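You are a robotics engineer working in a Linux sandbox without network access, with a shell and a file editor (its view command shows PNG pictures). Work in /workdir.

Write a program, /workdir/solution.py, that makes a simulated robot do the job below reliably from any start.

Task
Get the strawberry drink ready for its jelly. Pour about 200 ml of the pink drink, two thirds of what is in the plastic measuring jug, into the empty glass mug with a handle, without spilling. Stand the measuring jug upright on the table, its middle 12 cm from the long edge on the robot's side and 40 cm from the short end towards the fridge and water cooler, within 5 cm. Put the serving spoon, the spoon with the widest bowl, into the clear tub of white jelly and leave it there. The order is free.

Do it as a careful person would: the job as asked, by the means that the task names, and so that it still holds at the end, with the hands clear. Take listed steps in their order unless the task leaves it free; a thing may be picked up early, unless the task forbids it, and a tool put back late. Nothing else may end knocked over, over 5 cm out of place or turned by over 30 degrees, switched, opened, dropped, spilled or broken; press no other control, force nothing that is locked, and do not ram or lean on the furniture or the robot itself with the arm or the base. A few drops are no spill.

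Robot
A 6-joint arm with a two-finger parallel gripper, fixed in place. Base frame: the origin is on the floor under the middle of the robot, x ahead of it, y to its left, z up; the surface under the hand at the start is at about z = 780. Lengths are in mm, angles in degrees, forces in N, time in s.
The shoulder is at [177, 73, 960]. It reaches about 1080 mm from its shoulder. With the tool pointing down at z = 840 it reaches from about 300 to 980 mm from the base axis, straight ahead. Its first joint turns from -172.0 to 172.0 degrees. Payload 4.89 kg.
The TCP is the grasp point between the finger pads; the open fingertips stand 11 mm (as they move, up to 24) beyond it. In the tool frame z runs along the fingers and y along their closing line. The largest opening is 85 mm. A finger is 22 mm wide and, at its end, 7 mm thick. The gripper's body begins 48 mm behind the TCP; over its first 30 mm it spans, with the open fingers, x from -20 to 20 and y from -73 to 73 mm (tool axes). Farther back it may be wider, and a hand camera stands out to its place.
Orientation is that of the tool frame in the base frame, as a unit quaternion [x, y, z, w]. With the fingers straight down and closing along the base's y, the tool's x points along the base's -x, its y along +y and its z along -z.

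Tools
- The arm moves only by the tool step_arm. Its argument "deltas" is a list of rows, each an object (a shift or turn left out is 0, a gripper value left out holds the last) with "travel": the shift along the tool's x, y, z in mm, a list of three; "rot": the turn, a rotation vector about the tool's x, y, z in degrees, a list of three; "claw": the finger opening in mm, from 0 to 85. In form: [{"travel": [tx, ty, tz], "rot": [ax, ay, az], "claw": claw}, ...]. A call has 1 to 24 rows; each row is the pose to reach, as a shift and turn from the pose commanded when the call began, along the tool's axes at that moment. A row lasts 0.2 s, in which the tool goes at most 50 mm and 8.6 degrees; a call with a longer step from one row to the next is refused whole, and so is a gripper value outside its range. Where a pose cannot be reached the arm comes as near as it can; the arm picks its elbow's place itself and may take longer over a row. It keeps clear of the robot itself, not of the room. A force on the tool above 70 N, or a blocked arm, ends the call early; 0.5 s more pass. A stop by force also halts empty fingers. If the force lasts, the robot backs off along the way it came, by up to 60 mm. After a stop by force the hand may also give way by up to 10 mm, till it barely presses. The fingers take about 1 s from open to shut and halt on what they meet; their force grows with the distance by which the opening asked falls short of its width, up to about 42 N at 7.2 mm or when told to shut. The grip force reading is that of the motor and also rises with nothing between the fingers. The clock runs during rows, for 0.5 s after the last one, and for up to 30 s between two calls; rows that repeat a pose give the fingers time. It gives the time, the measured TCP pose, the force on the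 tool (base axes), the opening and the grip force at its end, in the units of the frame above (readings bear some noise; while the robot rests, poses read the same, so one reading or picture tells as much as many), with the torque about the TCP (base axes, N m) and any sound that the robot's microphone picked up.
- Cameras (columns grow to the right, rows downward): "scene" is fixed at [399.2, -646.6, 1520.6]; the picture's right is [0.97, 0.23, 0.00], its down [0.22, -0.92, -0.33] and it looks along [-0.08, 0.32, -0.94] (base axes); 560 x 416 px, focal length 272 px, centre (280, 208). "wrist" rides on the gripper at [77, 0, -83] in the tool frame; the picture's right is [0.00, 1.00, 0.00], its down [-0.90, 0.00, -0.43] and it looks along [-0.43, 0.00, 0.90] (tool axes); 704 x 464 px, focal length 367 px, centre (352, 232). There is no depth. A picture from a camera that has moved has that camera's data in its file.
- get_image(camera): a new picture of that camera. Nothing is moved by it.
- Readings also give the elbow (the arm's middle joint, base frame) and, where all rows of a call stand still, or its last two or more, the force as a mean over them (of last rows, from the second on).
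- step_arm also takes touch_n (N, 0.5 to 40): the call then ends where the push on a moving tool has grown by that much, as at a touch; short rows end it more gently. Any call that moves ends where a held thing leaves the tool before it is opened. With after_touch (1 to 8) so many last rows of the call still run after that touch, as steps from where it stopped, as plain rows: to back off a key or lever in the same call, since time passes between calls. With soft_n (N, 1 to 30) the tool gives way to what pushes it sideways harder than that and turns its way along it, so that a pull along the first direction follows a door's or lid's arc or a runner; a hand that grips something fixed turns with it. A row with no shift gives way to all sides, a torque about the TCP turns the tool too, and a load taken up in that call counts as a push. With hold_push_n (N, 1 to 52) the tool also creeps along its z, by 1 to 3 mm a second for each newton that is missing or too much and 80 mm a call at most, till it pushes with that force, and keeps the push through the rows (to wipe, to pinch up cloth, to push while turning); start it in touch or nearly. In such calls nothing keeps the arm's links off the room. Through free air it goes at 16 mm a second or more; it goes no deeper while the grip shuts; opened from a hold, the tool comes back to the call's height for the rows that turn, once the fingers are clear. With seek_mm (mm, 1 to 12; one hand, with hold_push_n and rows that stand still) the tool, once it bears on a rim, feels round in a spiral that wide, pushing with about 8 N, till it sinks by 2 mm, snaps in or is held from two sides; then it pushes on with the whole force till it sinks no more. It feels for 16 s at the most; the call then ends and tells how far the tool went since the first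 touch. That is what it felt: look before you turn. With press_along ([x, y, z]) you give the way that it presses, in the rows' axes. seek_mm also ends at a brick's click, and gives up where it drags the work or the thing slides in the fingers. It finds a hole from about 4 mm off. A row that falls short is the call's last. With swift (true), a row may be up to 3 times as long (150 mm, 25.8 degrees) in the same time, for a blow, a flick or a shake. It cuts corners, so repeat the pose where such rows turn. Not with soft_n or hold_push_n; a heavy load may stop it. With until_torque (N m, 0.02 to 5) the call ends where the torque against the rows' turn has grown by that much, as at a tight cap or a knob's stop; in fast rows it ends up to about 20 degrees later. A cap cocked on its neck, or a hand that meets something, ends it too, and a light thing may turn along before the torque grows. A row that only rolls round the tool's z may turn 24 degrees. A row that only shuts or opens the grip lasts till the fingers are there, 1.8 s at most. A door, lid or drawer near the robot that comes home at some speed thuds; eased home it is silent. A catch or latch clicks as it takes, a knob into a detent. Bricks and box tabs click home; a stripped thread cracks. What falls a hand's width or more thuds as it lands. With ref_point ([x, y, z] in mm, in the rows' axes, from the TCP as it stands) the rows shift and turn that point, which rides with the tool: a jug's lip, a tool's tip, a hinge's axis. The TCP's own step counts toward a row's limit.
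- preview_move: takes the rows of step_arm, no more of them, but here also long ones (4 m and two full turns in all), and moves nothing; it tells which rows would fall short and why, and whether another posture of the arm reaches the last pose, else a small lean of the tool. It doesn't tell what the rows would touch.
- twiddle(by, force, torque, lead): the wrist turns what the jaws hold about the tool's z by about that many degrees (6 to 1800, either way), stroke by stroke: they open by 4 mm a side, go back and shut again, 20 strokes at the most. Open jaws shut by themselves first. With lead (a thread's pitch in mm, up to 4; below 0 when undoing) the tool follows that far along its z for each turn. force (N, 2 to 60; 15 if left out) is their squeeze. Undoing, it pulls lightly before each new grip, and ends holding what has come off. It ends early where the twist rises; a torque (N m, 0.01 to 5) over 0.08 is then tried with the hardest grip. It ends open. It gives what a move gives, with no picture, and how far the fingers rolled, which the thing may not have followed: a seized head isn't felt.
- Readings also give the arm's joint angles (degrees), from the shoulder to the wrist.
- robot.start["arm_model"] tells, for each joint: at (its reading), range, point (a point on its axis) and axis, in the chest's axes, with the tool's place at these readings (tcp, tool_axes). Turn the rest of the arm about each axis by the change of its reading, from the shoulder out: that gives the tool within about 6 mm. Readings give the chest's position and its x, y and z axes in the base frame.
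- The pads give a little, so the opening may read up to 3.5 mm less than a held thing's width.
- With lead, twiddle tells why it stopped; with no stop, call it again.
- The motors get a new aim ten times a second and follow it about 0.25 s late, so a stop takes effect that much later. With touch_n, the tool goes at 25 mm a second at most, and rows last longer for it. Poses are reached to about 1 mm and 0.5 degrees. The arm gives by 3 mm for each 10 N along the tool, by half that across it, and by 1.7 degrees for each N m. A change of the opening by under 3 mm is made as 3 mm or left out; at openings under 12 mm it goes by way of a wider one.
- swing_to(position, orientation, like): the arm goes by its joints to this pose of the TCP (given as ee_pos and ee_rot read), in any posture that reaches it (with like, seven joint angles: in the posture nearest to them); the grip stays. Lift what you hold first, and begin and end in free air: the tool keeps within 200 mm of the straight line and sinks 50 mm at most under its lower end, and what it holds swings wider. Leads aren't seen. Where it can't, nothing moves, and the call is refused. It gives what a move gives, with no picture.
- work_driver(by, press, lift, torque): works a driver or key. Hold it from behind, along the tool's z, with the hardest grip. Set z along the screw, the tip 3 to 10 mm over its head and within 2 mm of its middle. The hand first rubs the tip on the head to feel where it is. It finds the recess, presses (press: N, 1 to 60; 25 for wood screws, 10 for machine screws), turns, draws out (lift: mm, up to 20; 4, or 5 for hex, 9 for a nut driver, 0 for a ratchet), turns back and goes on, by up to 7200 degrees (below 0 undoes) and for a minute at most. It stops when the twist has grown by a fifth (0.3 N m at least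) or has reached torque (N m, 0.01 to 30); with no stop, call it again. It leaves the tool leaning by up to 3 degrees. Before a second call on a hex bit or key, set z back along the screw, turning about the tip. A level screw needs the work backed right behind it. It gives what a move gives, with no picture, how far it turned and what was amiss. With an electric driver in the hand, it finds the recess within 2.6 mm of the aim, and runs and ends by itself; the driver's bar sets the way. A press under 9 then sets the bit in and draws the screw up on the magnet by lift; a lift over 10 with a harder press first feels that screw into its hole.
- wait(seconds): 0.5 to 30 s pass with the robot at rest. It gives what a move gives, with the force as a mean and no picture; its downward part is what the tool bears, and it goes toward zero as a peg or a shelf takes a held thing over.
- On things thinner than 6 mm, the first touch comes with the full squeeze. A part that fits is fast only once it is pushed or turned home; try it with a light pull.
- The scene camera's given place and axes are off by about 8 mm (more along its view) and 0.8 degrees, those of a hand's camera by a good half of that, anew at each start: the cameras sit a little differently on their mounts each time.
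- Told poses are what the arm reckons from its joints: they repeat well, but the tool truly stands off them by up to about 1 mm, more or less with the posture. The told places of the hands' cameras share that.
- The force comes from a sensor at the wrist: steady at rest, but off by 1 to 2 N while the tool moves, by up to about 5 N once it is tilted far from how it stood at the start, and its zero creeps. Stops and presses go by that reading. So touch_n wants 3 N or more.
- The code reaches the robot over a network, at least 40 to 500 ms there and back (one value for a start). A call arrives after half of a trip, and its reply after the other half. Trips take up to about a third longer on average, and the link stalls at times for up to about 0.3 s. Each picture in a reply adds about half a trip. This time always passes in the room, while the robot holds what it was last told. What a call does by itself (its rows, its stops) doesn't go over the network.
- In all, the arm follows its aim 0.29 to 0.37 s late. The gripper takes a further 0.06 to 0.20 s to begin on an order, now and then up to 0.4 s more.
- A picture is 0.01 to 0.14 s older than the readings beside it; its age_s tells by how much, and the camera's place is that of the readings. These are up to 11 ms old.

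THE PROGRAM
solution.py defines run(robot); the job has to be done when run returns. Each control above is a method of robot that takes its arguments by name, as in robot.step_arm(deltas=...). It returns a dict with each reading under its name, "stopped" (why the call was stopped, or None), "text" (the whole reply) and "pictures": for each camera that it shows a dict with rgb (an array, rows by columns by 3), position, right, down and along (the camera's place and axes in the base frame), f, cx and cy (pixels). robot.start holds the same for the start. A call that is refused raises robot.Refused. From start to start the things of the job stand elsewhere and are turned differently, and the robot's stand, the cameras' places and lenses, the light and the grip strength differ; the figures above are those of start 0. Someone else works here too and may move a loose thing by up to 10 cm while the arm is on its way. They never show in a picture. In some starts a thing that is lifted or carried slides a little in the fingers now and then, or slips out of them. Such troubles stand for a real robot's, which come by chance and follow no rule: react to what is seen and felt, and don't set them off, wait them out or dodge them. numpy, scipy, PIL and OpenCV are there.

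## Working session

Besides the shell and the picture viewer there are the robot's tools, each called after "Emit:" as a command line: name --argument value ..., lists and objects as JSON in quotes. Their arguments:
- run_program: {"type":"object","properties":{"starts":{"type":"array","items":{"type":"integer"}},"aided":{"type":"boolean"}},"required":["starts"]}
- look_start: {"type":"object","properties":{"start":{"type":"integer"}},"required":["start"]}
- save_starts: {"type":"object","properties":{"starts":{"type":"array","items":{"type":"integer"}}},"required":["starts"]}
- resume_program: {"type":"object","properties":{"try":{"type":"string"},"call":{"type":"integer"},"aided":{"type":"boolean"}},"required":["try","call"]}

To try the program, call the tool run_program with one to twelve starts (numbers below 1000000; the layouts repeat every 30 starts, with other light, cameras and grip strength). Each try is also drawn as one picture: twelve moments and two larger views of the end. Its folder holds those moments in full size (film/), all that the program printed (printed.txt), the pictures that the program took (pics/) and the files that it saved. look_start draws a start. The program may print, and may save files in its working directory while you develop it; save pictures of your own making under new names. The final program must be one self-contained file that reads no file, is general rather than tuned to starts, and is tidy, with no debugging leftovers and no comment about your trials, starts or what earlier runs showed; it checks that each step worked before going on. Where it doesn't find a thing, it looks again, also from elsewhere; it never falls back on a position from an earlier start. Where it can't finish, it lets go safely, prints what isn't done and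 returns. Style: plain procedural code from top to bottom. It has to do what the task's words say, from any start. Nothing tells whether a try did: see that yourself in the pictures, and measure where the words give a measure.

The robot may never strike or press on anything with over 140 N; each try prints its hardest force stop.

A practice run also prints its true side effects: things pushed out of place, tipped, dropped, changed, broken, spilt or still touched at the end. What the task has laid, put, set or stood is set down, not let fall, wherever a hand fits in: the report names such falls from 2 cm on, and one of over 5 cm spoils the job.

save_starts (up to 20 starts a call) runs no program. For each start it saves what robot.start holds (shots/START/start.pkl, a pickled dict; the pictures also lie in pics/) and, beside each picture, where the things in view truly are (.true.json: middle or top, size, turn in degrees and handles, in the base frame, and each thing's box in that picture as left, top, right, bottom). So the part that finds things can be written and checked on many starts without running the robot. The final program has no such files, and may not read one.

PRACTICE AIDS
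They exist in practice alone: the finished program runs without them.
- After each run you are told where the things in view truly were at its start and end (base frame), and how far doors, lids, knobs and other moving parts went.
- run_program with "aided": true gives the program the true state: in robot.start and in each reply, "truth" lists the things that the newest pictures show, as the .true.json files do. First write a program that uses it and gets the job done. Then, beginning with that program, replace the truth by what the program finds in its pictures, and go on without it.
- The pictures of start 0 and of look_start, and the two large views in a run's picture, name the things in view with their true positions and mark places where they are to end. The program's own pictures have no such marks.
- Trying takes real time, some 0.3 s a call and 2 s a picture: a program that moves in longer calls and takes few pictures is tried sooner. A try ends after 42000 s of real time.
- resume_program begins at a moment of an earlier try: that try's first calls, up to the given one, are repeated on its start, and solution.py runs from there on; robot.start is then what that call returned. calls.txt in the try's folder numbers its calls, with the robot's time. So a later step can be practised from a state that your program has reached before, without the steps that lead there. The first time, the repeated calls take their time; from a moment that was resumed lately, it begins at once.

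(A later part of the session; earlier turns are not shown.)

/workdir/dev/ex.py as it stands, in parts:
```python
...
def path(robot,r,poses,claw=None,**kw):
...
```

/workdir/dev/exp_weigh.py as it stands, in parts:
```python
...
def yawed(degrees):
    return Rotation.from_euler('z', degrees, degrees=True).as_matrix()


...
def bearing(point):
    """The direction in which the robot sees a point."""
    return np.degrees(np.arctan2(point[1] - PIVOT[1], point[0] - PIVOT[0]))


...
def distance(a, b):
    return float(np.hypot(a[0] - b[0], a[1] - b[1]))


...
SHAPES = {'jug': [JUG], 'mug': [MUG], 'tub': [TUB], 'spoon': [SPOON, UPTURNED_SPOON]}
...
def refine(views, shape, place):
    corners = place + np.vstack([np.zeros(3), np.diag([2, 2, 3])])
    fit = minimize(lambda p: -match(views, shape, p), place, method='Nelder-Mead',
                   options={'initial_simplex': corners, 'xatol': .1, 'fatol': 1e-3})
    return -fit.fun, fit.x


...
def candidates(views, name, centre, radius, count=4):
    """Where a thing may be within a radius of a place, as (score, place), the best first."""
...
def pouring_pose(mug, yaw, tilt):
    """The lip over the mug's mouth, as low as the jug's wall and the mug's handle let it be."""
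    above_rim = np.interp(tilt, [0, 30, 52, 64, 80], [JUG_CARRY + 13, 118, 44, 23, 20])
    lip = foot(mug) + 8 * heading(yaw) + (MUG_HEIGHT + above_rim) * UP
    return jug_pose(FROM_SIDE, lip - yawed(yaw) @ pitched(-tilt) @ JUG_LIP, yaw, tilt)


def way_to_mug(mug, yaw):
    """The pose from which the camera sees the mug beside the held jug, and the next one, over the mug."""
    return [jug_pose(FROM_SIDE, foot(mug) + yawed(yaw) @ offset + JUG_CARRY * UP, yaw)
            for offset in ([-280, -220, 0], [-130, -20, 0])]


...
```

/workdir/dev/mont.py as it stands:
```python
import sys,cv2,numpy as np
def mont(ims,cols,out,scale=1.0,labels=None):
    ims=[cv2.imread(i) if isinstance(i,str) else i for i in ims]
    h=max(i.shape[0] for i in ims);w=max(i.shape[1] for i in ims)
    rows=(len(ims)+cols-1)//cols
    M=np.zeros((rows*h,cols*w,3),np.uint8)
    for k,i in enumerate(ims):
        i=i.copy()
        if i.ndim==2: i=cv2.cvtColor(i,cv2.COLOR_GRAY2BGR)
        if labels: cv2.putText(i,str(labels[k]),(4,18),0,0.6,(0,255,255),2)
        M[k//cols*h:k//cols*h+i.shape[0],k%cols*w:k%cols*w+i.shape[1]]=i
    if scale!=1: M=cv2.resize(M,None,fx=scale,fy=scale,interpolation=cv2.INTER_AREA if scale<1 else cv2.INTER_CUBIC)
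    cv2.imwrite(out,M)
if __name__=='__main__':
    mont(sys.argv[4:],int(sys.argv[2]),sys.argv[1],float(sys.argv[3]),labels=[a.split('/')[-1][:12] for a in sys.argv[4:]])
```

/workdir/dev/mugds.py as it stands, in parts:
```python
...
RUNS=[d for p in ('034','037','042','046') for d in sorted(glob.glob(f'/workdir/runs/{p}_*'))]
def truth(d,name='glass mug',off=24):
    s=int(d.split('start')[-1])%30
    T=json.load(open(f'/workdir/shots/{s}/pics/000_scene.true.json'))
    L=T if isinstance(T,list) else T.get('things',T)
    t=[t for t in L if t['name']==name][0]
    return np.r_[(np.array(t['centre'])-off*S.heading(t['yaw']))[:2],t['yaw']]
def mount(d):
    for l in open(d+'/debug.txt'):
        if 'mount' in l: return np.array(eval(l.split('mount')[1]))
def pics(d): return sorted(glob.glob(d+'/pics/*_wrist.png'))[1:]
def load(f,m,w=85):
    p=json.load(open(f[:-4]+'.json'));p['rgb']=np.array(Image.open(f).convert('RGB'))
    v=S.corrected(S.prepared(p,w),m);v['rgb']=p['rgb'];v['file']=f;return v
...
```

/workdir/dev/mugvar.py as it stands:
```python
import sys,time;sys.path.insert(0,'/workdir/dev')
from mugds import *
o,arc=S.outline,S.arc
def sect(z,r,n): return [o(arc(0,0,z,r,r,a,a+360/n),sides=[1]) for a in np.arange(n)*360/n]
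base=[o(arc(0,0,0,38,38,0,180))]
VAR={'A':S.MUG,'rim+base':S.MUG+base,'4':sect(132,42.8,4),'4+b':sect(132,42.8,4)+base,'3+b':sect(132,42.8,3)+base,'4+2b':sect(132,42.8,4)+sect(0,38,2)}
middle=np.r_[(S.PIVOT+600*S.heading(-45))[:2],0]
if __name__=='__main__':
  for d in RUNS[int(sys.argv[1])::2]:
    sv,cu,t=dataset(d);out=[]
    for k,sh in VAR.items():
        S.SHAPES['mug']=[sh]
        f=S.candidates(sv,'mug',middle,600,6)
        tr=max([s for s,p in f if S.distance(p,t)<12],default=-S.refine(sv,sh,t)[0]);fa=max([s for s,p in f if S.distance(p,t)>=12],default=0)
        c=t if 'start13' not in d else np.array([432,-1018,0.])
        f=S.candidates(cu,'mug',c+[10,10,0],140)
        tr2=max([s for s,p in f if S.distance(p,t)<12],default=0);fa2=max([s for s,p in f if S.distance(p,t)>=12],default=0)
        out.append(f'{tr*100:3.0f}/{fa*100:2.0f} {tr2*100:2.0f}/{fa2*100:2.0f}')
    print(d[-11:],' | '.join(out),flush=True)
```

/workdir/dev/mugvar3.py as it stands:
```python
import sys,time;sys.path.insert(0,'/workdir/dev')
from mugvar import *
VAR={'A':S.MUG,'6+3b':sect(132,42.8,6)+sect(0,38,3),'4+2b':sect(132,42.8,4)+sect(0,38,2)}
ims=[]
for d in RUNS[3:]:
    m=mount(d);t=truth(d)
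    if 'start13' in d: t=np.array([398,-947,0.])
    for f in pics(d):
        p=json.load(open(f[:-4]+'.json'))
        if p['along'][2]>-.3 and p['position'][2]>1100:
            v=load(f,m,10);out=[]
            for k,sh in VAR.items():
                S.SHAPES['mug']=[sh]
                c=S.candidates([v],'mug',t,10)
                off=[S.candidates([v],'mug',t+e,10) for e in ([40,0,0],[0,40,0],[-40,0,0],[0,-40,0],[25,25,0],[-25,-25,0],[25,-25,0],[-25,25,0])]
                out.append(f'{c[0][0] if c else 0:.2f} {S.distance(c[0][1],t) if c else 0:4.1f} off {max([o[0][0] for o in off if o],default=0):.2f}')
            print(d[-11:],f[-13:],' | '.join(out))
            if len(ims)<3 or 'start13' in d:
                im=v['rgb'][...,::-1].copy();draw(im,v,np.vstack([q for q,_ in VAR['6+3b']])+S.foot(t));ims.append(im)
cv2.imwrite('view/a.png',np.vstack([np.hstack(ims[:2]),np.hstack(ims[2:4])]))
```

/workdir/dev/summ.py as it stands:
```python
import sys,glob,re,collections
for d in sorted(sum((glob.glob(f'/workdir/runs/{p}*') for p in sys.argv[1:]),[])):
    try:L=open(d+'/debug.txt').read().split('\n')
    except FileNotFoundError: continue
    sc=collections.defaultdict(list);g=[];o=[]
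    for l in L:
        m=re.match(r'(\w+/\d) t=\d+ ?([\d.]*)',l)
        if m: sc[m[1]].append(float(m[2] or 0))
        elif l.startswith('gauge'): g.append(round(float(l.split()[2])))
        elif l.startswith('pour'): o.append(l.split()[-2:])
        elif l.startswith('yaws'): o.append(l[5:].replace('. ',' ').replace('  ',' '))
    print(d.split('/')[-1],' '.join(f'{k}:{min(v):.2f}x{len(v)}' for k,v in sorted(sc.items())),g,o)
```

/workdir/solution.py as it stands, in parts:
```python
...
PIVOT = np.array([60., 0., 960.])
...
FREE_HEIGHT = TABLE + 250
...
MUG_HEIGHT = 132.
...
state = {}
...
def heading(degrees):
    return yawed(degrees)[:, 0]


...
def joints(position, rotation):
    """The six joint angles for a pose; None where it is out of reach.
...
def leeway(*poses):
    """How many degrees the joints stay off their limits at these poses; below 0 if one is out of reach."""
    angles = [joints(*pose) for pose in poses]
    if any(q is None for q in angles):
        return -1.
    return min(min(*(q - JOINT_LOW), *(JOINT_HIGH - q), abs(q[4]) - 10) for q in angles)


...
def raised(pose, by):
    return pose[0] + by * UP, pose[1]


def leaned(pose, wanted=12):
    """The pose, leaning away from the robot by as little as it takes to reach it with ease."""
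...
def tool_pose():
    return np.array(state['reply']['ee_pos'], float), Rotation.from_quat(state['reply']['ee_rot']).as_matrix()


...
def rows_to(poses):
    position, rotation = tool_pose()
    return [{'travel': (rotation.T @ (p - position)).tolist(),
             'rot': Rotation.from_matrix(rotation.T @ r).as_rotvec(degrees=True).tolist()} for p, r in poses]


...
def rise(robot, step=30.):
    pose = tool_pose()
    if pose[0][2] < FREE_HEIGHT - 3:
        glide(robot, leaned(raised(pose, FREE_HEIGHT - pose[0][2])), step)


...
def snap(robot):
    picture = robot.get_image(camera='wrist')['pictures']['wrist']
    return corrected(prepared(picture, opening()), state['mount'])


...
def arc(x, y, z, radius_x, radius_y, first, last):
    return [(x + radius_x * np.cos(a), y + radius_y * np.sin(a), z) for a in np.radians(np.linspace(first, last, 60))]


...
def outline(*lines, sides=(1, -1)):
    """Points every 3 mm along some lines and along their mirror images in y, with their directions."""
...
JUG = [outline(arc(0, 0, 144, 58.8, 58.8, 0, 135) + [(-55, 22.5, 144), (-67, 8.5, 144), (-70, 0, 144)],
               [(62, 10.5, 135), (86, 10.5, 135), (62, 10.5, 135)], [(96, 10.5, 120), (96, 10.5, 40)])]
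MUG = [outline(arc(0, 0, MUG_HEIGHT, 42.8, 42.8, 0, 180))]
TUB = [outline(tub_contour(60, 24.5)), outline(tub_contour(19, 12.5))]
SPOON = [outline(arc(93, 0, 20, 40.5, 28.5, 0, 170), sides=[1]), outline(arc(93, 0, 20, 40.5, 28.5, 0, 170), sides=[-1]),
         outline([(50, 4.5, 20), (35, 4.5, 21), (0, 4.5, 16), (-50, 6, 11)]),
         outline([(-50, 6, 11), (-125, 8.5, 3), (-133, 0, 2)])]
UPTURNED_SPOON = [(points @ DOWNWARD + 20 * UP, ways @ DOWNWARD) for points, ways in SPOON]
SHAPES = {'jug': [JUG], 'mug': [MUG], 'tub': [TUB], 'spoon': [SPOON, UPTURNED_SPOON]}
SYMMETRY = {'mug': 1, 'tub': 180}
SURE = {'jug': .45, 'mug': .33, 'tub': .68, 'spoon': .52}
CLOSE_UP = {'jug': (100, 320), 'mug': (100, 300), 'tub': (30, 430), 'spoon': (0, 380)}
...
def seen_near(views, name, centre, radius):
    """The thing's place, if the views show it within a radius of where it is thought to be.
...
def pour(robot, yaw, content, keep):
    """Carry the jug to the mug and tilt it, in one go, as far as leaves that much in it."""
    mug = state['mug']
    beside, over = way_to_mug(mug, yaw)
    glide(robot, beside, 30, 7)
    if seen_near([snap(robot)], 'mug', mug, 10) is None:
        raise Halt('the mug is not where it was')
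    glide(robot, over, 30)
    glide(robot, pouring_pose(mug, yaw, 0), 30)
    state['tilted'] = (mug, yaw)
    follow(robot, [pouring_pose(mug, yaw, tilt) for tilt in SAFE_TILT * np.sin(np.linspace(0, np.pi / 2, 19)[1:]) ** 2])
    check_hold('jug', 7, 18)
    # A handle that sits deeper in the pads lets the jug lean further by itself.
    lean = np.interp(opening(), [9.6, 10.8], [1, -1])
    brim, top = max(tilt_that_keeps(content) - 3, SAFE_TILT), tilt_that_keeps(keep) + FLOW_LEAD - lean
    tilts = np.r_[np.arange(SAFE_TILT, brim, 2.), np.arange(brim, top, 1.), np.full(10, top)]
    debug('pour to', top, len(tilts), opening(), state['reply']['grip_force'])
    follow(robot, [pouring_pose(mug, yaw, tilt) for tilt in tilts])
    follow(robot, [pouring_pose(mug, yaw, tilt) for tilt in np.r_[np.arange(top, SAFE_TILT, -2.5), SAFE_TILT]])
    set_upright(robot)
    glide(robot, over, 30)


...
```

View /workdir/view/a.png

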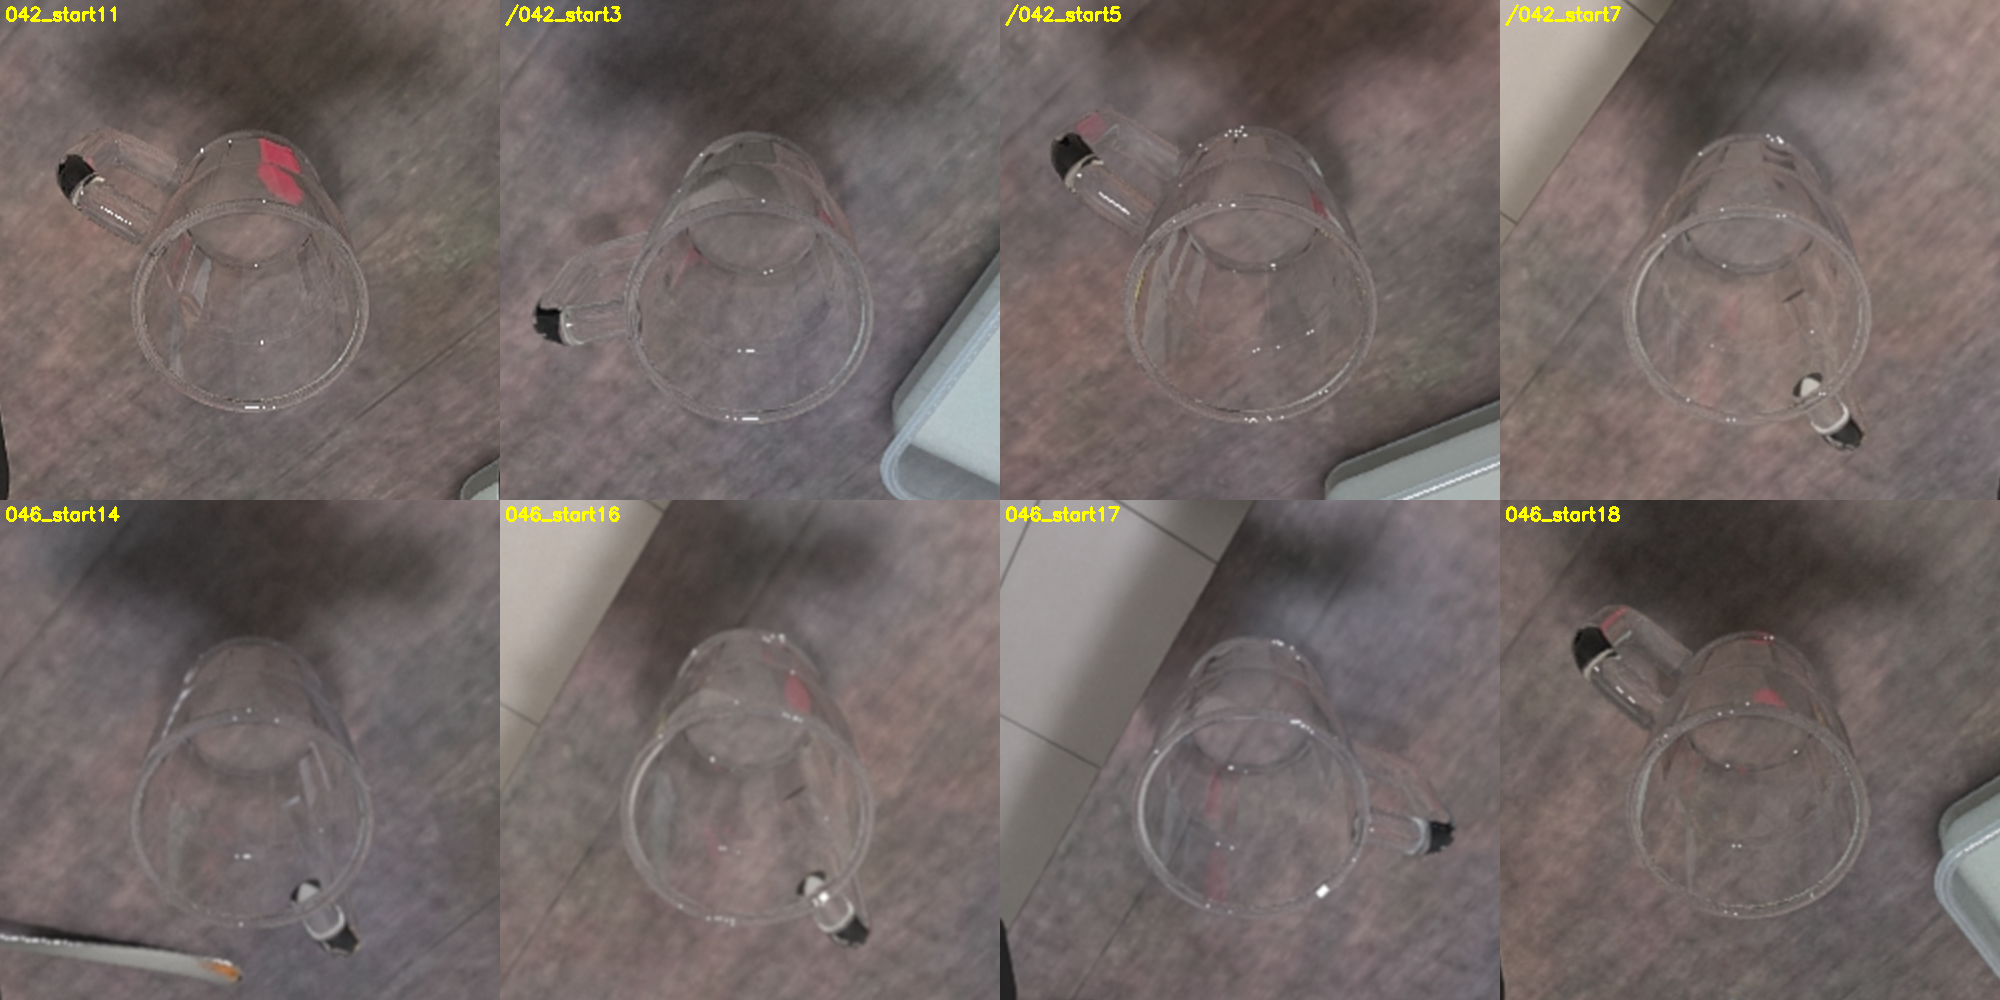

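```bash
cd /workdir; python3 - <<'E'
s=open('dev/mugds.py').read()
s=s.replace("def mount(d):\n","def mount(d):\n    if os.path.exists(d+'/m.npy'): return np.load(d+'/m.npy')\n")
open('dev/mugds.py','w').write(s)
E
python3 dev/mugvar3.py
```

```text
Traceback (most recent call last):
  File "/workdir/dev/mugvar3.py", line 20, in <module>
    cv2.imwrite('view/a.png',np.vstack([np.hstack(ims[:2]),np.hstack(ims[2:4])]))
                                        ~~~~~~~~~^^^^^^^^^
ValueError: need at least one array to concatenate
```

```bash
cd /workdir; python3 - <<'E'
import json,glob
for f in sorted(glob.glob('runs/046_start16/pics/*_wrist.json'))[-16:]:
    p=json.load(open(f));print(f[-14:],p['position'],p['along'])
E
```

```text
061_wrist.json [413.5, -555.3, 1198.9] [0.4296, -0.055, -0.9014]
063_wrist.json [440.9, -243.9, 1167.6] [0.403, 0.1326, -0.9055]
066_wrist.json [503.9, -80.1, 1168.8] [0.2099, -0.3773, -0.902]
069_wrist.json [741.0, -111.1, 1039.4] [-0.5748, -0.3007, -0.7611]
087_wrist.json [498.4, -231.8, 1168.6] [0.4039, 0.1585, -0.901]
090_wrist.json [552.5, -65.0, 1168.4] [0.2349, -0.3658, -0.9006]
092_wrist.json [333.8, -319.0, 1151.0] [-0.0799, -0.4192, -0.9044]
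094_wrist.json [189.8, -399.9, 1150.7] [0.4023, -0.1528, -0.9027]
099_wrist.json [521.1, -31.5, 1096.1] [0.3461, -0.611, -0.712]
110_wrist.json [452.3, -68.1, 965.2] [0.4386, -0.7885, -0.4311]
112_wrist.json [470.9, -103.7, 965.4] [0.4387, -0.7884, -0.4313]
119_wrist.json [495.3, -145.5, 1145.8] [-0.0138, -0.9011, -0.4333]
140_wrist.json [520.5, -31.5, 1095.3] [0.3439, -0.6114, -0.7126]
146_wrist.json [553.6, -64.4, 1169.3] [0.2276, -0.3665, -0.9021]
148_wrist.json [499.2, -235.1, 1168.4] [0.4029, 0.168, -0.8997]
150_wrist.json [239.5, -322.7, 1137.2] [0.2188, -0.3739, -0.9013]
```

```bash
cd /workdir; sed -i "s/p\['along'\]\[2\]>-.3/p['along'][2]>-.5/" dev/mugvar3.py; python3 dev/mugvar3.py
```

```text
/037_start1 117_wrist.png 0.73  7.4 off 0.33 | 0.08  7.1 off 0.03 | 0.08  7.3 off 0.02
037_start10 120_wrist.png 0.63  3.2 off 0.18 | 0.07  3.6 off 0.03 | 0.07  3.3 off 0.02
037_start15 136_wrist.png 0.76  3.8 off 0.29 | 0.08  3.8 off 0.02 | 0.08  3.7 off 0.04
/037_start2 211_wrist.png 0.71  1.7 off 0.20 | 0.08  1.6 off 0.03 | 0.08  1.5 off 0.03
042_start11 150_wrist.png 0.80  0.7 off 0.23 | 0.09  0.6 off 0.03 | 0.09  0.8 off 0.03
042_start12 125_wrist.png 0.79  3.3 off 0.33 | 0.09  3.3 off 0.05 | 0.09  3.4 off 0.06
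/042_start3 120_wrist.png 0.70  1.5 off 0.24 | 0.08  1.6 off 0.04 | 0.08  1.7 off 0.03
/042_start4 126_wrist.png 0.72  2.1 off 0.19 | 0.08  2.0 off 0.04 | 0.08  2.4 off 0.05
/042_start5 120_wrist.png 0.78  5.4 off 0.28 | 0.08  5.9 off 0.04 | 0.08  5.0 off 0.07
/042_start6 120_wrist.png 0.73  8.0 off 0.35 | 0.08  7.9 off 0.03 | 0.08  7.9 off 0.05
/042_start7 227_wrist.png 0.71  4.1 off 0.20 | 0.08  0.3 off 0.02 | 0.08  0.2 off 0.03
/042_start9 121_wrist.png 0.78  1.3 off 0.25 | 0.08  1.6 off 0.02 | 0.09  1.5 off 0.03
046_start13 169_wrist.png 0.16  2.1 off 0.30 | 0.03  7.5 off 0.05 | 0.00  0.0 off 0.09
046_start14 119_wrist.png 0.66  1.4 off 0.19 | 0.07  1.4 off 0.02 | 0.07  0.2 off 0.03
046_start16 119_wrist.png 0.70  3.4 off 0.24 | 0.08  3.3 off 0.02 | 0.08  4.1 off 0.03
046_start17 120_wrist.png 0.63  3.6 off 0.14 | 0.07  5.4 off 0.02 | 0.07  3.8 off 0.02
046_start18 116_wrist.png 0.74  5.2 off 0.24 | 0.08  5.2 off 0.03 | 0.08  5.2 off 0.03
046_start19 122_wrist.png 0.73  2.4 off 0.14 | 0.08  2.3 off 0.02 | 0.08  2.4 off 0.02
```

View /workdir/view/a.png

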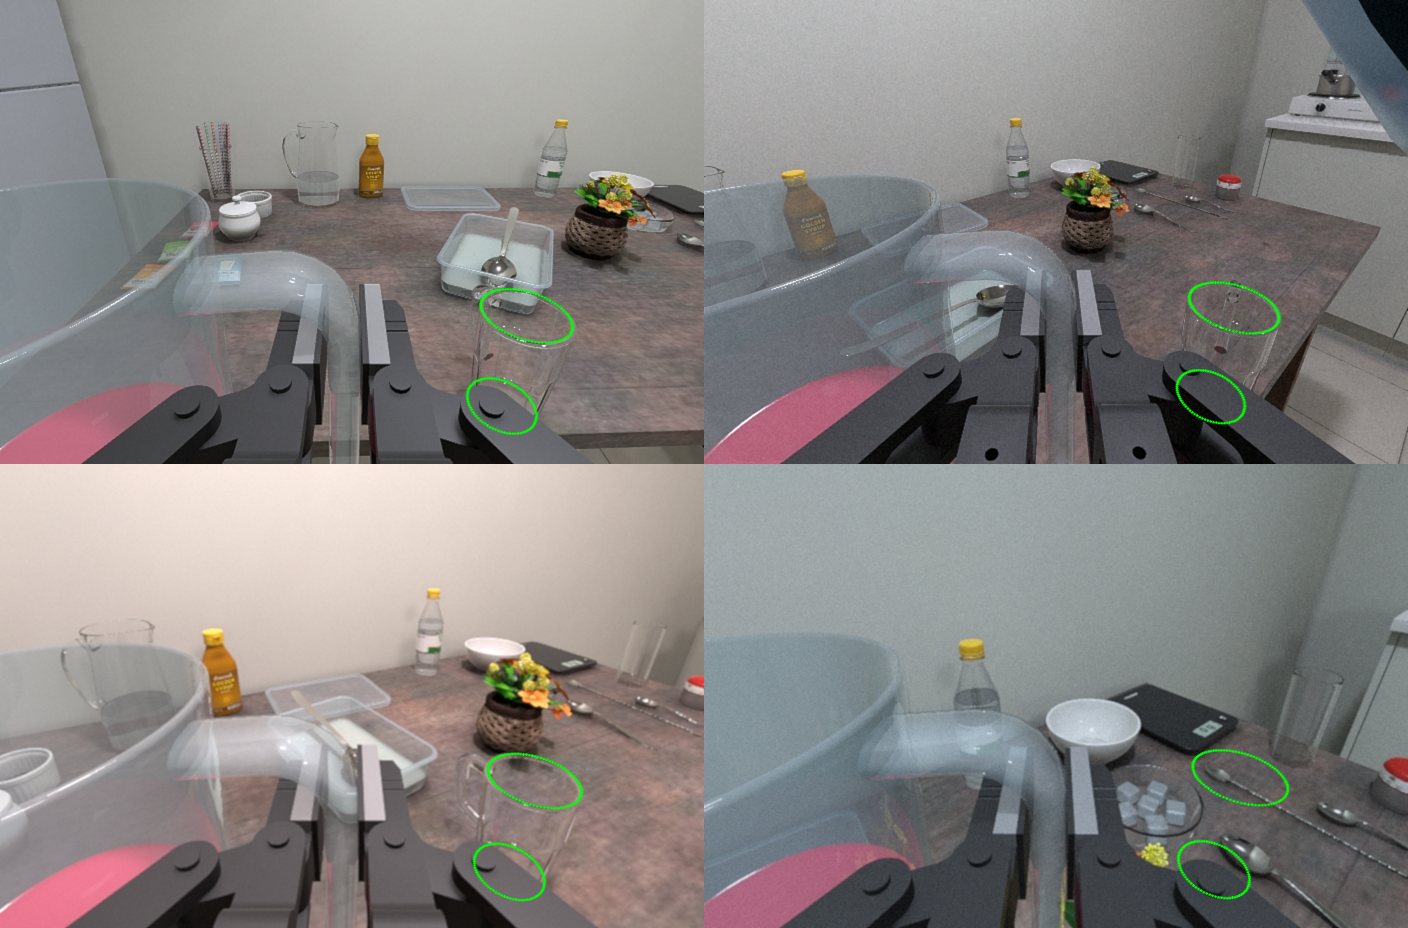

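```bash
cd /workdir; cat > dev/mugvar4.py <<'E'
import sys,time;sys.path.insert(0,'/workdir/dev')
from mugvar import *
VAR={'6':sect(132,42.8,6),'6+3b':sect(132,42.8,6)+sect(0,38,3),'6+2b':sect(132,42.8,6)+sect(0,38,2),'4+1b':sect(132,42.8,4)+base}
for d in RUNS[3:]:
    if 'start13' in d: continue
    m=mount(d);t=truth(d);out=[]
    v=load(pics(d)[-1],m)
    for k,sh in VAR.items():
        S.SHAPES['mug']=[sh]
        c=S.candidates([v],'mug',t,30)
        out.append(f'{c[0][0] if c else 0:.2f} {S.distance(c[0][1],t) if c else 0:4.1f}')
    for f in pics(d):
        p=json.load(open(f[:-4]+'.json'))
        if p['along'][2]>-.5 and p['position'][2]>1100:
            v=load(f,m,10);S.SHAPES['mug']=[VAR['6']]
            c=S.candidates([v],'mug',t,10)
            off=[S.candidates([v],'mug',t+e,10) for e in ([40,0,0],[0,40,0],[-40,0,0],[0,-40,0],[25,25,0],[-25,-25,0],[25,-25,0],[-25,25,0])]
            out.append(f'side {c[0][0] if c else 0:.2f} off {max([o[0][0] for o in off if o],default=0):.2f}')
    print(d[-11:],' | '.join(out))
E
python3 dev/mugvar4.py
```

```text
/037_start1 0.65  1.3 | 0.38  1.2 | 0.52  1.3 | 0.55  1.3 | side 0.73 off 0.19
037_start10 0.63  3.4 | 0.28  3.2 | 0.50  3.2 | 0.53  3.0 | side 0.62 off 0.08
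037_start15 0.64  4.5 | 0.28  4.0 | 0.53  2.7 | 0.55  3.7 | side 0.75 off 0.09
/037_start2 0.67  4.0 | 0.27  3.3 | 0.52  3.9 | 0.56  3.6 | side 0.70 off 0.20
042_start11 0.73  0.8 | 0.17  0.7 | 0.46  1.1 | 0.56  0.5 | side 0.79 off 0.06
042_start12 0.74  2.7 | 0.44  3.4 | 0.58  2.2 | 0.61  2.1 | side 0.78 off 0.31
/042_start3 0.68  3.0 | 0.38  2.8 | 0.55  2.3 | 0.57  2.4 | side 0.70 off 0.21
/042_start4 0.70  2.2 | 0.47  1.8 | 0.54  2.1 | 0.59  2.3 | side 0.71 off 0.14
/042_start5 0.72  1.8 | 0.16  1.5 | 0.37  2.6 | 0.48  1.3 | side 0.77 off 0.12
/042_start6 0.70  1.8 | 0.30  1.8 | 0.51  2.1 | 0.58  1.7 | side 0.72 off 0.20
/042_start7 0.61  3.3 | 0.37  3.4 | 0.51  3.0 | 0.53  3.3 | side 0.71 off 0.11
/042_start9 0.77  1.8 | 0.33  1.5 | 0.59  1.3 | 0.62  1.5 | side 0.78 off 0.11
046_start14 0.68  4.9 | 0.39  4.6 | 0.54  3.6 | 0.56  4.1 | side 0.64 off 0.10
046_start16 0.58  2.1 | 0.44  2.3 | 0.51  1.9 | 0.52  1.5 | side 0.70 off 0.11
046_start17 0.71  4.0 | 0.31  3.6 | 0.56  3.2 | 0.58  3.7 | side 0.62 off 0.11
046_start18 0.70  1.2 | 0.26  2.6 | 0.44  2.5 | 0.49  0.4 | side 0.74 off 0.13
046_start19 0.63  0.4 | 0.35  3.5 | 0.50  0.5 | 0.53  0.7 | side 0.72 off 0.07
```

```bash
cd /workdir; cat > dev/mugvar5.py <<'E'
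import sys,time;sys.path.insert(0,'/workdir/dev')
from mugvar import *
VAR={'6+3b':sect(132,42.8,6)+sect(0,38,3),'6+2b':sect(132,42.8,6)+sect(0,38,2),'6+2w':sect(132,42.8,6)+base*2,'6+3w':sect(132,42.8,6)+base*3}
for d in RUNS[3+int(sys.argv[1])::2]:
    m=mount(d);t=truth(d);P=pics(d)[7:];J=[json.load(open(f[:-4]+'.json')) for f in P]
    pairs=[i for i in range(len(P)-1) if J[i]['along'][2]<-.8 and J[i+1]['along'][2]<-.8 and abs(J[i]['position'][2]-J[i+1]['position'][2])<30 and 60<np.linalg.norm(np.subtract(J[i]['position'],J[i+1]['position']))<260 and J[i]['position'][2]<1230]
    res={k:[[],[]] for k in VAR}
    for i in pairs[:9]:
        V=[load(P[i],m),load(P[i+1],m)]
        c=np.mean([v['position']+v['along']*(880-v['position'][2])/v['along'][2] for v in V],0);c[2]=0
        for k,sh in VAR.items():
            S.SHAPES['mug']=[sh]
            f=S.candidates(V,'mug',c,200,3)
            res[k][1]+=[s for s,p in f if S.distance(p,t)>12]
            if S.distance(c,t)<30: res[k][0]+=[s for s,p in f if S.distance(p,t)<12]
    v=load(P[-1],m)
    print(d[-11:],' | '.join(f'{min(r[0],default=0):.2f} {max(r[1],default=0):.2f} full {S.refine([v],VAR[k],t)[0]:.2f}' for k,r in res.items()),flush=True)
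E
(OMP_NUM_THREADS=1 python3 dev/mugvar5.py 0 & OMP_NUM_THREADS=1 python3 dev/mugvar5.py 1; wait) | sort
```

```text
/037_start1 0.46 0.14 full 0.38 | 0.47 0.18 full 0.52 | 0.49 0.19 full 0.52 | 0.48 0.19 full 0.49
/037_start2 0.44 0.17 full 0.27 | 0.46 0.17 full 0.29 | 0.46 0.18 full 0.53 | 0.44 0.18 full 0.49
/042_start3 0.40 0.12 full 0.38 | 0.40 0.12 full 0.30 | 0.44 0.12 full 0.55 | 0.42 0.13 full 0.52
/042_start4 0.38 0.13 full 0.47 | 0.41 0.14 full 0.30 | 0.42 0.19 full 0.56 | 0.40 0.17 full 0.53
/042_start5 0.40 0.15 full 0.16 | 0.42 0.15 full 0.28 | 0.43 0.16 full 0.44 | 0.40 0.15 full 0.38
/042_start6 0.39 0.15 full 0.30 | 0.42 0.15 full 0.30 | 0.43 0.16 full 0.55 | 0.41 0.16 full 0.50
/042_start7 0.40 0.15 full 0.37 | 0.43 0.13 full 0.51 | 0.44 0.14 full 0.51 | 0.42 0.13 full 0.48
/042_start9 0.44 0.13 full 0.33 | 0.46 0.15 full 0.33 | 0.47 0.15 full 0.59 | 0.46 0.16 full 0.54
037_start10 0.35 0.13 full 0.28 | 0.36 0.15 full 0.50 | 0.37 0.15 full 0.50 | 0.36 0.14 full 0.47
037_start15 0.43 0.17 full 0.28 | 0.45 0.22 full 0.53 | 0.46 0.23 full 0.53 | 0.45 0.22 full 0.51
042_start11 0.41 0.17 full 0.17 | 0.43 0.18 full 0.44 | 0.45 0.20 full 0.52 | 0.42 0.19 full 0.46
042_start12 0.41 0.16 full 0.43 | 0.45 0.17 full 0.58 | 0.45 0.17 full 0.58 | 0.43 0.17 full 0.53
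046_start13 0.00 0.15 full 0.00 | 0.00 0.14 full 0.00 | 0.00 0.18 full 0.00 | 0.00 0.17 full 0.00
046_start14 0.37 0.16 full 0.39 | 0.38 0.21 full 0.54 | 0.38 0.22 full 0.54 | 0.38 0.21 full 0.51
046_start16 0.39 0.15 full 0.44 | 0.39 0.21 full 0.51 | 0.39 0.22 full 0.51 | 0.39 0.23 full 0.49
046_start17 0.40 0.13 full 0.31 | 0.42 0.16 full 0.55 | 0.42 0.16 full 0.56 | 0.41 0.15 full 0.52
046_start18 0.39 0.13 full 0.26 | 0.42 0.15 full 0.44 | 0.43 0.16 full 0.45 | 0.41 0.16 full 0.39
046_start19 0.42 0.18 full 0.35 | 0.44 0.17 full 0.50 | 0.46 0.18 full 0.50 | 0.43 0.18 full 0.47
```

```bash
cd /workdir; python3 - <<'E'
s=open('solution.py').read()
s=s.replace("""MUG = [outline(arc(0, 0, MUG_HEIGHT, 42.8, 42.8, 0, 180))]
""","""MOUTH = [outline(arc(0, 0, MUG_HEIGHT, 42.8, 42.8, first, first + 60), sides=[1]) for first in range(0, 360, 60)]
MUG = MOUTH + 2 * [outline(arc(0, 0, 0, 38, 38, 0, 180))]
""")
s=s.replace("""SHAPES = {'jug': [JUG], 'mug': [MUG], 'tub': [TUB], 'spoon': [SPOON, UPTURNED_SPOON]}
SYMMETRY = {'mug': 1, 'tub': 180}
SURE = {'jug': .45, 'mug': .33, 'tub': .68, 'spoon': .52}""","""SHAPES = {'jug': [JUG], 'mug': [MUG], 'mouth': [MOUTH], 'tub': [TUB], 'spoon': [SPOON, UPTURNED_SPOON]}
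SYMMETRY = {'mug': 1, 'mouth': 1, 'tub': 180}
SURE = {'jug': .45, 'mug': .28, 'mouth': .53, 'tub': .68, 'spoon': .52}""")
s=s.replace("""seen_near([snap(robot)], 'mug', mug, 10)""","""seen_near([snap(robot)], 'mouth', mug, 10)""")
open('solution.py','w').write(s)
E
cp solution.py dev/solution_v5.py
python3 - <<'E'
s=open('/workdir/solution.py').read()
s+='''

def run(robot):
    state.clear()
    state.update(reply=robot.start, mount=np.zeros(6), held=None, shortfall=0.)
    print(robot.start['text'])
    pose = tool_pose()
    print(joints(*pose))
    goal = leaned(raised(pose, FREE_HEIGHT - pose[0][2]))
    print(goal[0], joints(*goal))
    rise(robot)
    print(state['reply']['text'])
    print(rows_to([goal]))
    snap(robot)
'''
open('/workdir/solution.py','w').write(s)
E
```

```text
(no output)
```

Emit:
resume_program --try "046_start13" --call 37 --aided true

```text
start 13: the program ran to its end; ended at 92 s after 2 calls; force stops 0; side effects: serving spoon is still touched; picture: runs/047_start13/film.png
truly, at the start (base frame, mm): measuring jug middle [745.0, -198.0, 852.0], turned 119.0 degrees; glass mug middle [519.0, -445.0, 846.0], turned 19.0 degrees; table front strip top [442.0, -442.0, 780.0], turned -135.0 degrees; serving spoon middle [280.0, -631.0, 791.0], turned 108.0 degrees; clear plastic tub middle [661.0, -633.0, 812.0], turned -49.0 degrees
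truly, at the end (base frame, mm): measuring jug middle [745.0, -198.0, 852.0], turned 119.0 degrees; glass mug middle [519.0, -445.0, 846.0], turned 19.0 degrees; table front strip top [442.0, -442.0, 780.0], turned -135.0 degrees; serving spoon middle [287.0, -725.0, 985.0], turned 105.0 degrees; clear plastic tub middle [661.0, -633.0, 812.0], turned -49.0 degrees; artificial flower bunch middle [496.0, -768.0, 877.0], turned -135.0 degrees; woven flower basket middle [511.0, -772.0, 826.0], turned -135.0 degrees; spoon middle [318.0, -912.0, 789.0], turned -49.0 degrees; coconut jelly middle [660.0, -634.0, 790.0]
time: 89.1
ee_pos: [279.1, -629.4, 817.7]
ee_rot: [0.589, 0.808, -0.007, -0.001]
wrist_force: [3.2, 4.9, 18.9]
mean force: [1.34, 2.48, 12.48]
torque: [-0.28, 0.48, -0.2]
gripper_width: 9.2
grip_force: 36.6
joint angles: [-82.2, 35.6, 0.0, 93.5, 129.6, 90.7, -10.1]
elbow: [101.0, -244.0, 1306.0]
joints allow a turn about the tool's z of: [180.0, -160.0]
chest position: [-0.2, 0.5, 959.9]
chest axes: [[1.0, 0.0, 0.0001], [0.0, 1.0, -0.0005], [-0.0001, 0.0005, 1.0]]
[-82.16909543  35.52591059  93.54707046 129.57133309  90.63901182
  -9.99074004]
[ 279.1 -629.4 1030. ] [-82.16909543  23.201119    78.50345015 102.20292119  90.63901182
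  -9.99074004]
time: 91.9
ee_pos: [276.1, -631.1, 1021.0]
ee_rot: [0.588, 0.809, 0.003, 0.001]
wrist_force: [-0.1, -0.6, -1.4]
torque: [0.12, -0.02, -0.02]
gripper_width: 3.5
grip_force: 32.7
joint angles: [-82.8, 23.8, 0.0, 78.8, 102.4, 89.8, -10.7]
elbow: [89.0, -169.0, 1349.1]
joints allow a turn about the tool's z of: [180.0, -160.0]
chest position: [-0.1, 0.1, 959.9]
chest axes: [[1.0, 0.0, 0.0], [0.0, 1.0, 0.0], [0.0, 0.0, 1.0]]
[{'travel': [0.7081515843777141, 3.4324366773808297, -8.97813453838348], 'rot': [1.061557816702722, -0.4888391241422508, 0.159623277058167]}]
```

```bash
cd /workdir; cp dev/solution_v5.py solution.py; ls runs/047_start13/pics runs/047_start13/film; python3 dev/mont.py view/a.png 2 1 runs/046_start13/pics/040_wrist.png runs/046_start13/pics/044_wrist.png $(ls runs/047_start13/pics/*wrist.png | tail -2)
```

```text
runs/047_start13/film:
00_0s.png
01_5s.png
02_12s.png
03_18s.png
04_25s.png
05_33s.png
06_47s.png
07_52s.png
08_70s.png
09_77s.png
10_87s.png
11_92s.png

runs/047_start13/pics:
051_wrist.json
051_wrist.png
```

View /workdir/view/a.png

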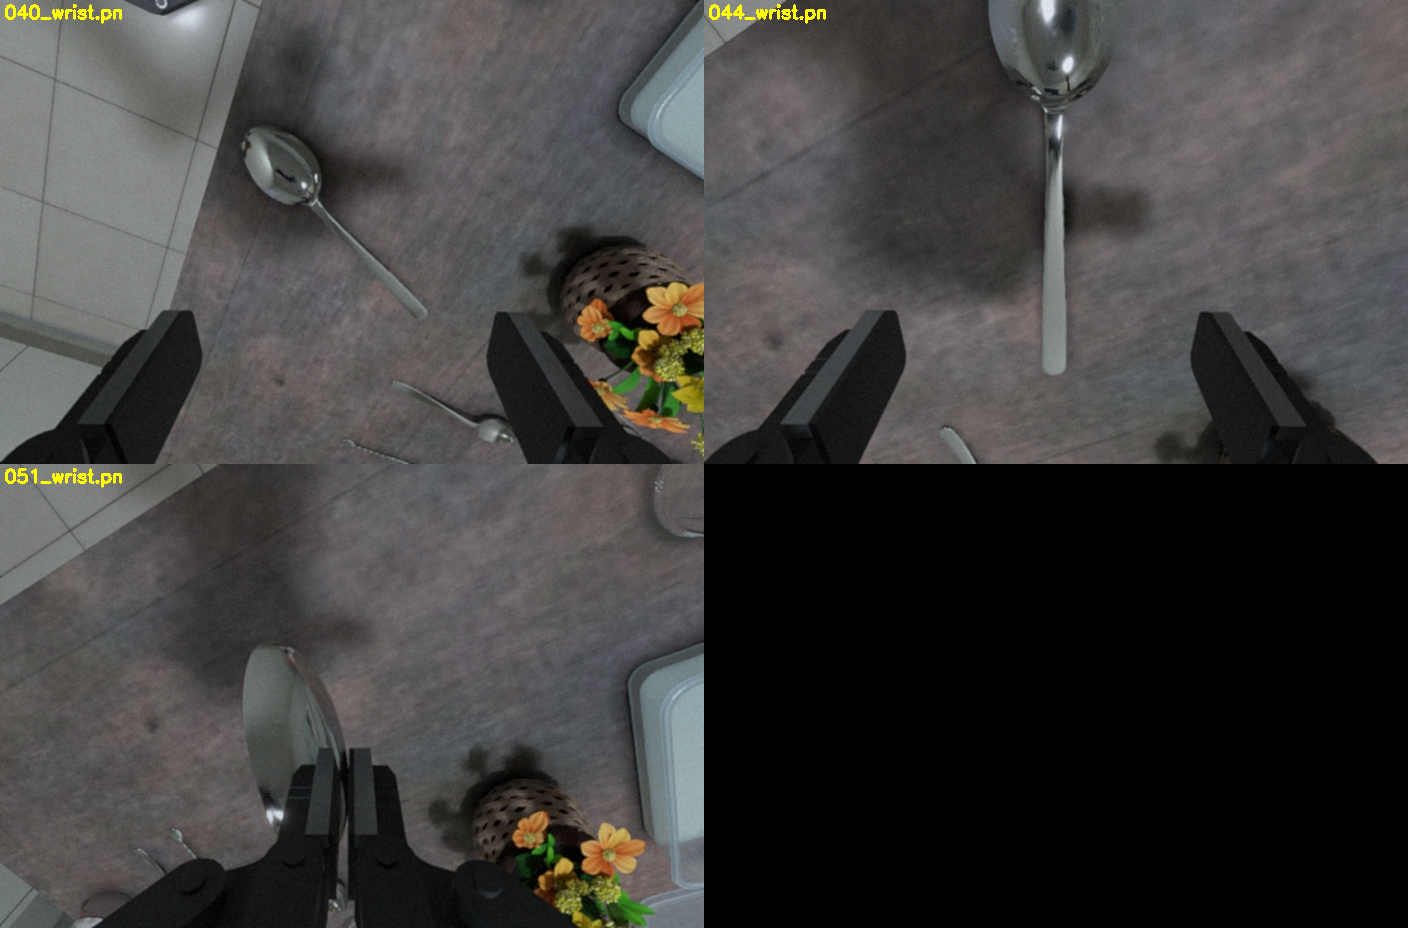

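```bash
cd /workdir; python3 dev/summ.py 042 046 | sed 's/.*\] \[/[/' ; python3 - <<'E'
import sys;sys.path.insert(0,'/workdir/dev')
from mugds import *
for s in range(20):
    t=truth(f'start{s}');print(s,t.round(),'r',round(S.distance(t,S.PIVOT)),'b',round(S.bearing(t)),'al/ac',(t[:2]@S.yawed(-135)[:2,:2]).round())
np.set_printoptions(linewidth=200,suppress=True)
mug=truth('start19')
for off in range(90,150,5):
    yaw=S.bearing(mug)-off
    b,o=S.way_to_mug(mug,yaw)
    print(off,[None if q is None else q.round().astype(int).tolist() for q in (S.joints(*b),S.joints(*o),S.joints(*S.pouring_pose(mug,yaw,0)),S.joints(*S.pouring_pose(mug,yaw,76)))])
E
```

```text
['[ 90 95 100 105 110 115 120 125 130.]', ['9.6', '27.7']]
['[ 90 95 100 105 110 115 120 125 130.]', ['9.6', '30.5']]
['[ 90 95 100 105 110 115 120 125 130.]', ['10.9', '21.8']]
['[ 90 95 100 105 110 115 120 125.]', ['10.8', '21.5']]
['[ 90 95 100 105 110 115 120 125.]', ['9.6', '27.0']]
['[ 90 95 100 105 110 115 120 125 130.]', ['10.9', '23.1']]
['[ 90 95 100 105 110 115 120 125.]', ['10.8', '23.9']]
['[ 90 95 100 105 110 115 120 125 130.]', ['10.9', '39.8']]
['[ 90 95 100 105 110 115.]', ['10.5', '36.9']]
['[ 90 95 100 105 110 115 120 125 130.]', ['10.8', '27.8']]
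['[120.]', ['9.7', '28.7']]
['[120 125.]', ['10.4', '40.8']]
['[ 90 95 100 105 110 115 120 125 130.]', ['10.8', '31.5']]
['[120.]', ['10.9', '20.5']]
0 [ 513. -488.   59.] r 665 b -47 al/ac [-18. 707.]
1 [ 490. -270.  -34.] r 508 b -32 al/ac [-156.  537.]
2 [ 393. -376.   44.] r 502 b -48 al/ac [-12. 543.]
3 [ 423. -479. -173.] r 601 b -53 al/ac [ 40. 638.]
4 [ 467. -414.   57.] r 581 b -46 al/ac [-37. 623.]
5 [ 455. -408.  146.] r 568 b -46 al/ac [-33. 610.]
6 [ 513. -403. -122.] r 606 b -42 al/ac [-78. 647.]
7 [ 371. -463.  -64.] r 558 b -56 al/ac [ 65. 590.]
8 [ 490. -373.  -61.] r 570 b -41 al/ac [-83. 610.]
9 [ 426. -489. -126.] r 611 b -53 al/ac [ 44. 647.]
10 [ 339. -426. -116.] r 509 b -57 al/ac [ 62. 541.]
11 [ 483. -510.  146.] r 663 b -50 al/ac [ 19. 702.]
12 [ 467. -492.   64.] r 638 b -50 al/ac [ 17. 678.]
13 [ 496. -453.   19.] r 629 b -46 al/ac [-31. 671.]
14 [ 446. -493.  -62.] r 626 b -52 al/ac [ 33. 664.]
15 [ 480. -525.  -38.] r 673 b -51 al/ac [ 32. 711.]
16 [ 309. -446.  -68.] r 511 b -61 al/ac [ 97. 534.]
17 [ 301. -482.  -28.] r 539 b -63 al/ac [128. 553.]
18 [ 432. -519.  132.] r 638 b -54 al/ac [ 61. 672.]
19 [ 284. -485.  -66.] r 534 b -65 al/ac [142. 544.]
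90 [[-40, -31, 144, 23, -115, 0], [-88, -13, 134, 32, -67, 0], [-119, -2, 125, 33, -36, 0], [-107, -9, 129, 29, -48, -76]]
95 [[-31, -20, 139, 29, -129, 0], [-83, -12, 134, 32, -78, 0], [-119, -5, 128, 33, -41, 0], [-105, -11, 130, 29, -55, -76]]
100 [[-27, -12, 133, 32, -138, 0], [-77, -10, 132, 32, -88, 0], [-118, -9, 131, 33, -47, 0], [-101, -13, 131, 28, -64, -76]]
105 [[-24, -4, 128, 33, -146, 0], [-72, -7, 130, 33, -98, 0], [-117, -12, 134, 32, -53, 0], [-98, -14, 132, 28, -73, -76]]
110 [[-23, 2, 122, 33, -152, 0], [-68, -5, 128, 33, -107, 0], [-115, -16, 136, 31, -60, 0], [-93, -14, 132, 28, -82, -76]]
115 [[-23, 8, 115, 33, -158, 0], [-64, -2, 125, 33, -116, 0], [-111, -18, 138, 30, -69, 0], [-88, -13, 132, 28, -92, -76]]
120 [[-23, 13, 109, 32, -163, 0], [-61, 1, 122, 33, -124, 0], [-107, -20, 139, 29, -78, 0], [-83, -12, 131, 29, -102, -76]]
125 [[-23, 18, 102, 30, -167, 0], [-58, 4, 119, 33, -132, 0], [-101, -21, 139, 29, -89, 0], [-78, -11, 130, 29, -112, -76]]
130 [[-24, 23, 95, 28, -171, 0], [-56, 7, 116, 33, -139, 0], [-95, -20, 139, 29, -100, 0], [-74, -8, 128, 29, -122, -76]]
135 [[-25, 27, 88, 25, -175, 0], [-54, 10, 113, 32, -146, 0], [-88, -19, 138, 29, -113, 0], [-69, -6, 126, 30, -131, -76]]
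140 [[-27, 32, 81, 23, -178, 0], [-53, 13, 109, 32, -152, 0], [-81, -17, 137, 30, -125, 0], [-66, -3, 124, 30, -140, -76]]
145 [[-28, 51, 80, 221, -178, -180], [-52, 16, 105, 31, -158, 0], [-74, -14, 135, 31, -136, 0], [-62, -1, 121, 30, -148, -76]]
```

```bash
cd /workdir; grep -n preview runs/046_start19/calls.txt | head -3; cat > dev/exp_prev.py <<'E'


def run(robot):
    state.clear()
    state.update(reply=robot.start, mount=np.zeros(6), held=None, shortfall=0.)
    print(robot.start['joint angles'])
    mug = np.array([284., -485., 0])
    for off in (90, 105, 115, 120, 125, 135):
        yaw = bearing(mug) - off
        poses = way_to_mug(mug, yaw) + [pouring_pose(mug, yaw, tilt) for tilt in range(0, 81, 8)]
        print(off, robot.preview_move(deltas=rows_to(poses))['text'][:700])
E
cat dev/solution_v5.py dev/exp_prev.py > solution.py; sed -n 70,85p runs/046_start19/calls.txt
```

```text
82:82 172.8 s preview_move
83:83 172.9 s preview_move
84:84 173.0 s preview_move
70 151.1 s step_arm
71 151.2 s get_image
72 154.9 s step_arm
73 155.1 s get_image
74 158.5 s step_arm
75 158.6 s get_image
76 162.3 s step_arm
77 162.4 s get_image
78 165.8 s step_arm
79 169.8 s swing_to
80 172.2 s step_arm
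81 172.4 s get_image
82 172.8 s preview_move
83 172.9 s preview_move
84 173.0 s preview_move
85 173.1 s preview_move
```

Emit:
resume_program --try "046_start19" --call 81 --aided true

```text
start 19: the program ran to its end; ended at 173 s after 6 calls; force stops 0; side effects: none; picture: runs/048_start19/film.png
truly, at the start (base frame, mm): measuring jug middle [469.0, -366.0, 852.0], turned 102.0 degrees; glass mug middle [294.0, -507.0, 846.0], turned -66.0 degrees; serving spoon middle [114.0, -749.0, 791.0], turned -24.0 degrees; clear plastic tub middle [703.0, -626.0, 812.0], turned -130.0 degrees
truly, at the end (base frame, mm): measuring jug middle [614.0, -258.0, 852.0], turned -151.0 degrees; glass mug middle [294.0, -507.0, 846.0], turned -66.0 degrees; table front strip top [371.0, -513.0, 780.0], turned -135.0 degrees; serving spoon middle [722.0, -570.0, 833.0], turned -130.0 degrees; clear plastic tub middle [703.0, -626.0, 812.0], turned -130.0 degrees; milk powder sachet middle [926.0, -261.0, 786.0], turned -127.0 degrees
truly, parts that move: dial turns from 0 (shut) to 355 (open) degrees: 0 at the start, 0 to 0 on the way, 0 at the end; golden syrup bottle flip lid turns from 0 (shut) to 150 (open) degrees: -0 at the start, -0 to -0 on the way, -0 at the end
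[-12.5, 10.0, 0.0, 113.1, 4.6, -134.9, 20.8]
90 would fall short: row 3, 4, 5, 6, 7, 8, 9, 10, 11, 12 (row 3: the arm would meet the robot's body; short by 112.0 mm and 0.0 degrees; another posture of the arm reaches the last pose)
105 would fall short: row 3, 4, 5, 6, 7, 8, 9, 10 (row 3: the arm would meet the robot's body; short by 54.0 mm and 0.0 degrees; another posture of the arm reaches the last pose)
115 would fall short: row 3, 4, 5, 6, 7 (row 3: the arm would meet the robot's body; short by 13.0 mm and 0.0 degrees; another posture of the arm reaches the last pose)
120 every row is in reach
125 every row is in reach
135 would fall short: row 1, 2 (row 1: joint 5 at its end (1 is at the shoulder); short by 26.0 mm and 7.0 degrees; another posture of the arm reaches the last pose)
```

```bash
cd /workdir; cat > dev/exp_prev.py <<'E'


def run(robot):
    state.clear()
    state.update(reply=robot.start, mount=np.zeros(6), held=None, shortfall=0.)
    ok = lambda poses: 'l' if leeway(*poses) <= 3 else '#' if 'fall short' not in robot.preview_move(deltas=rows_to(poses))['text'] else '.'
    for r in (420, 450, 480, 510, 560):
        for b in (-28, -48, -68):
            mug = (PIVOT + r * heading(b)) * [1, 1, 0]
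            a = c = ''
            for off in range(90, 161, 5):
                yaw = b - off
                beside, over = way_to_mug(mug, yaw)
                a += ok([beside])
                c += ok([over] + [pouring_pose(mug, yaw, tilt) for tilt in range(0, 81, 8)])
            print(r, b, a, c)
E
cat dev/solution_v5.py dev/exp_prev.py > solution.py
```

```text
(no output)
```

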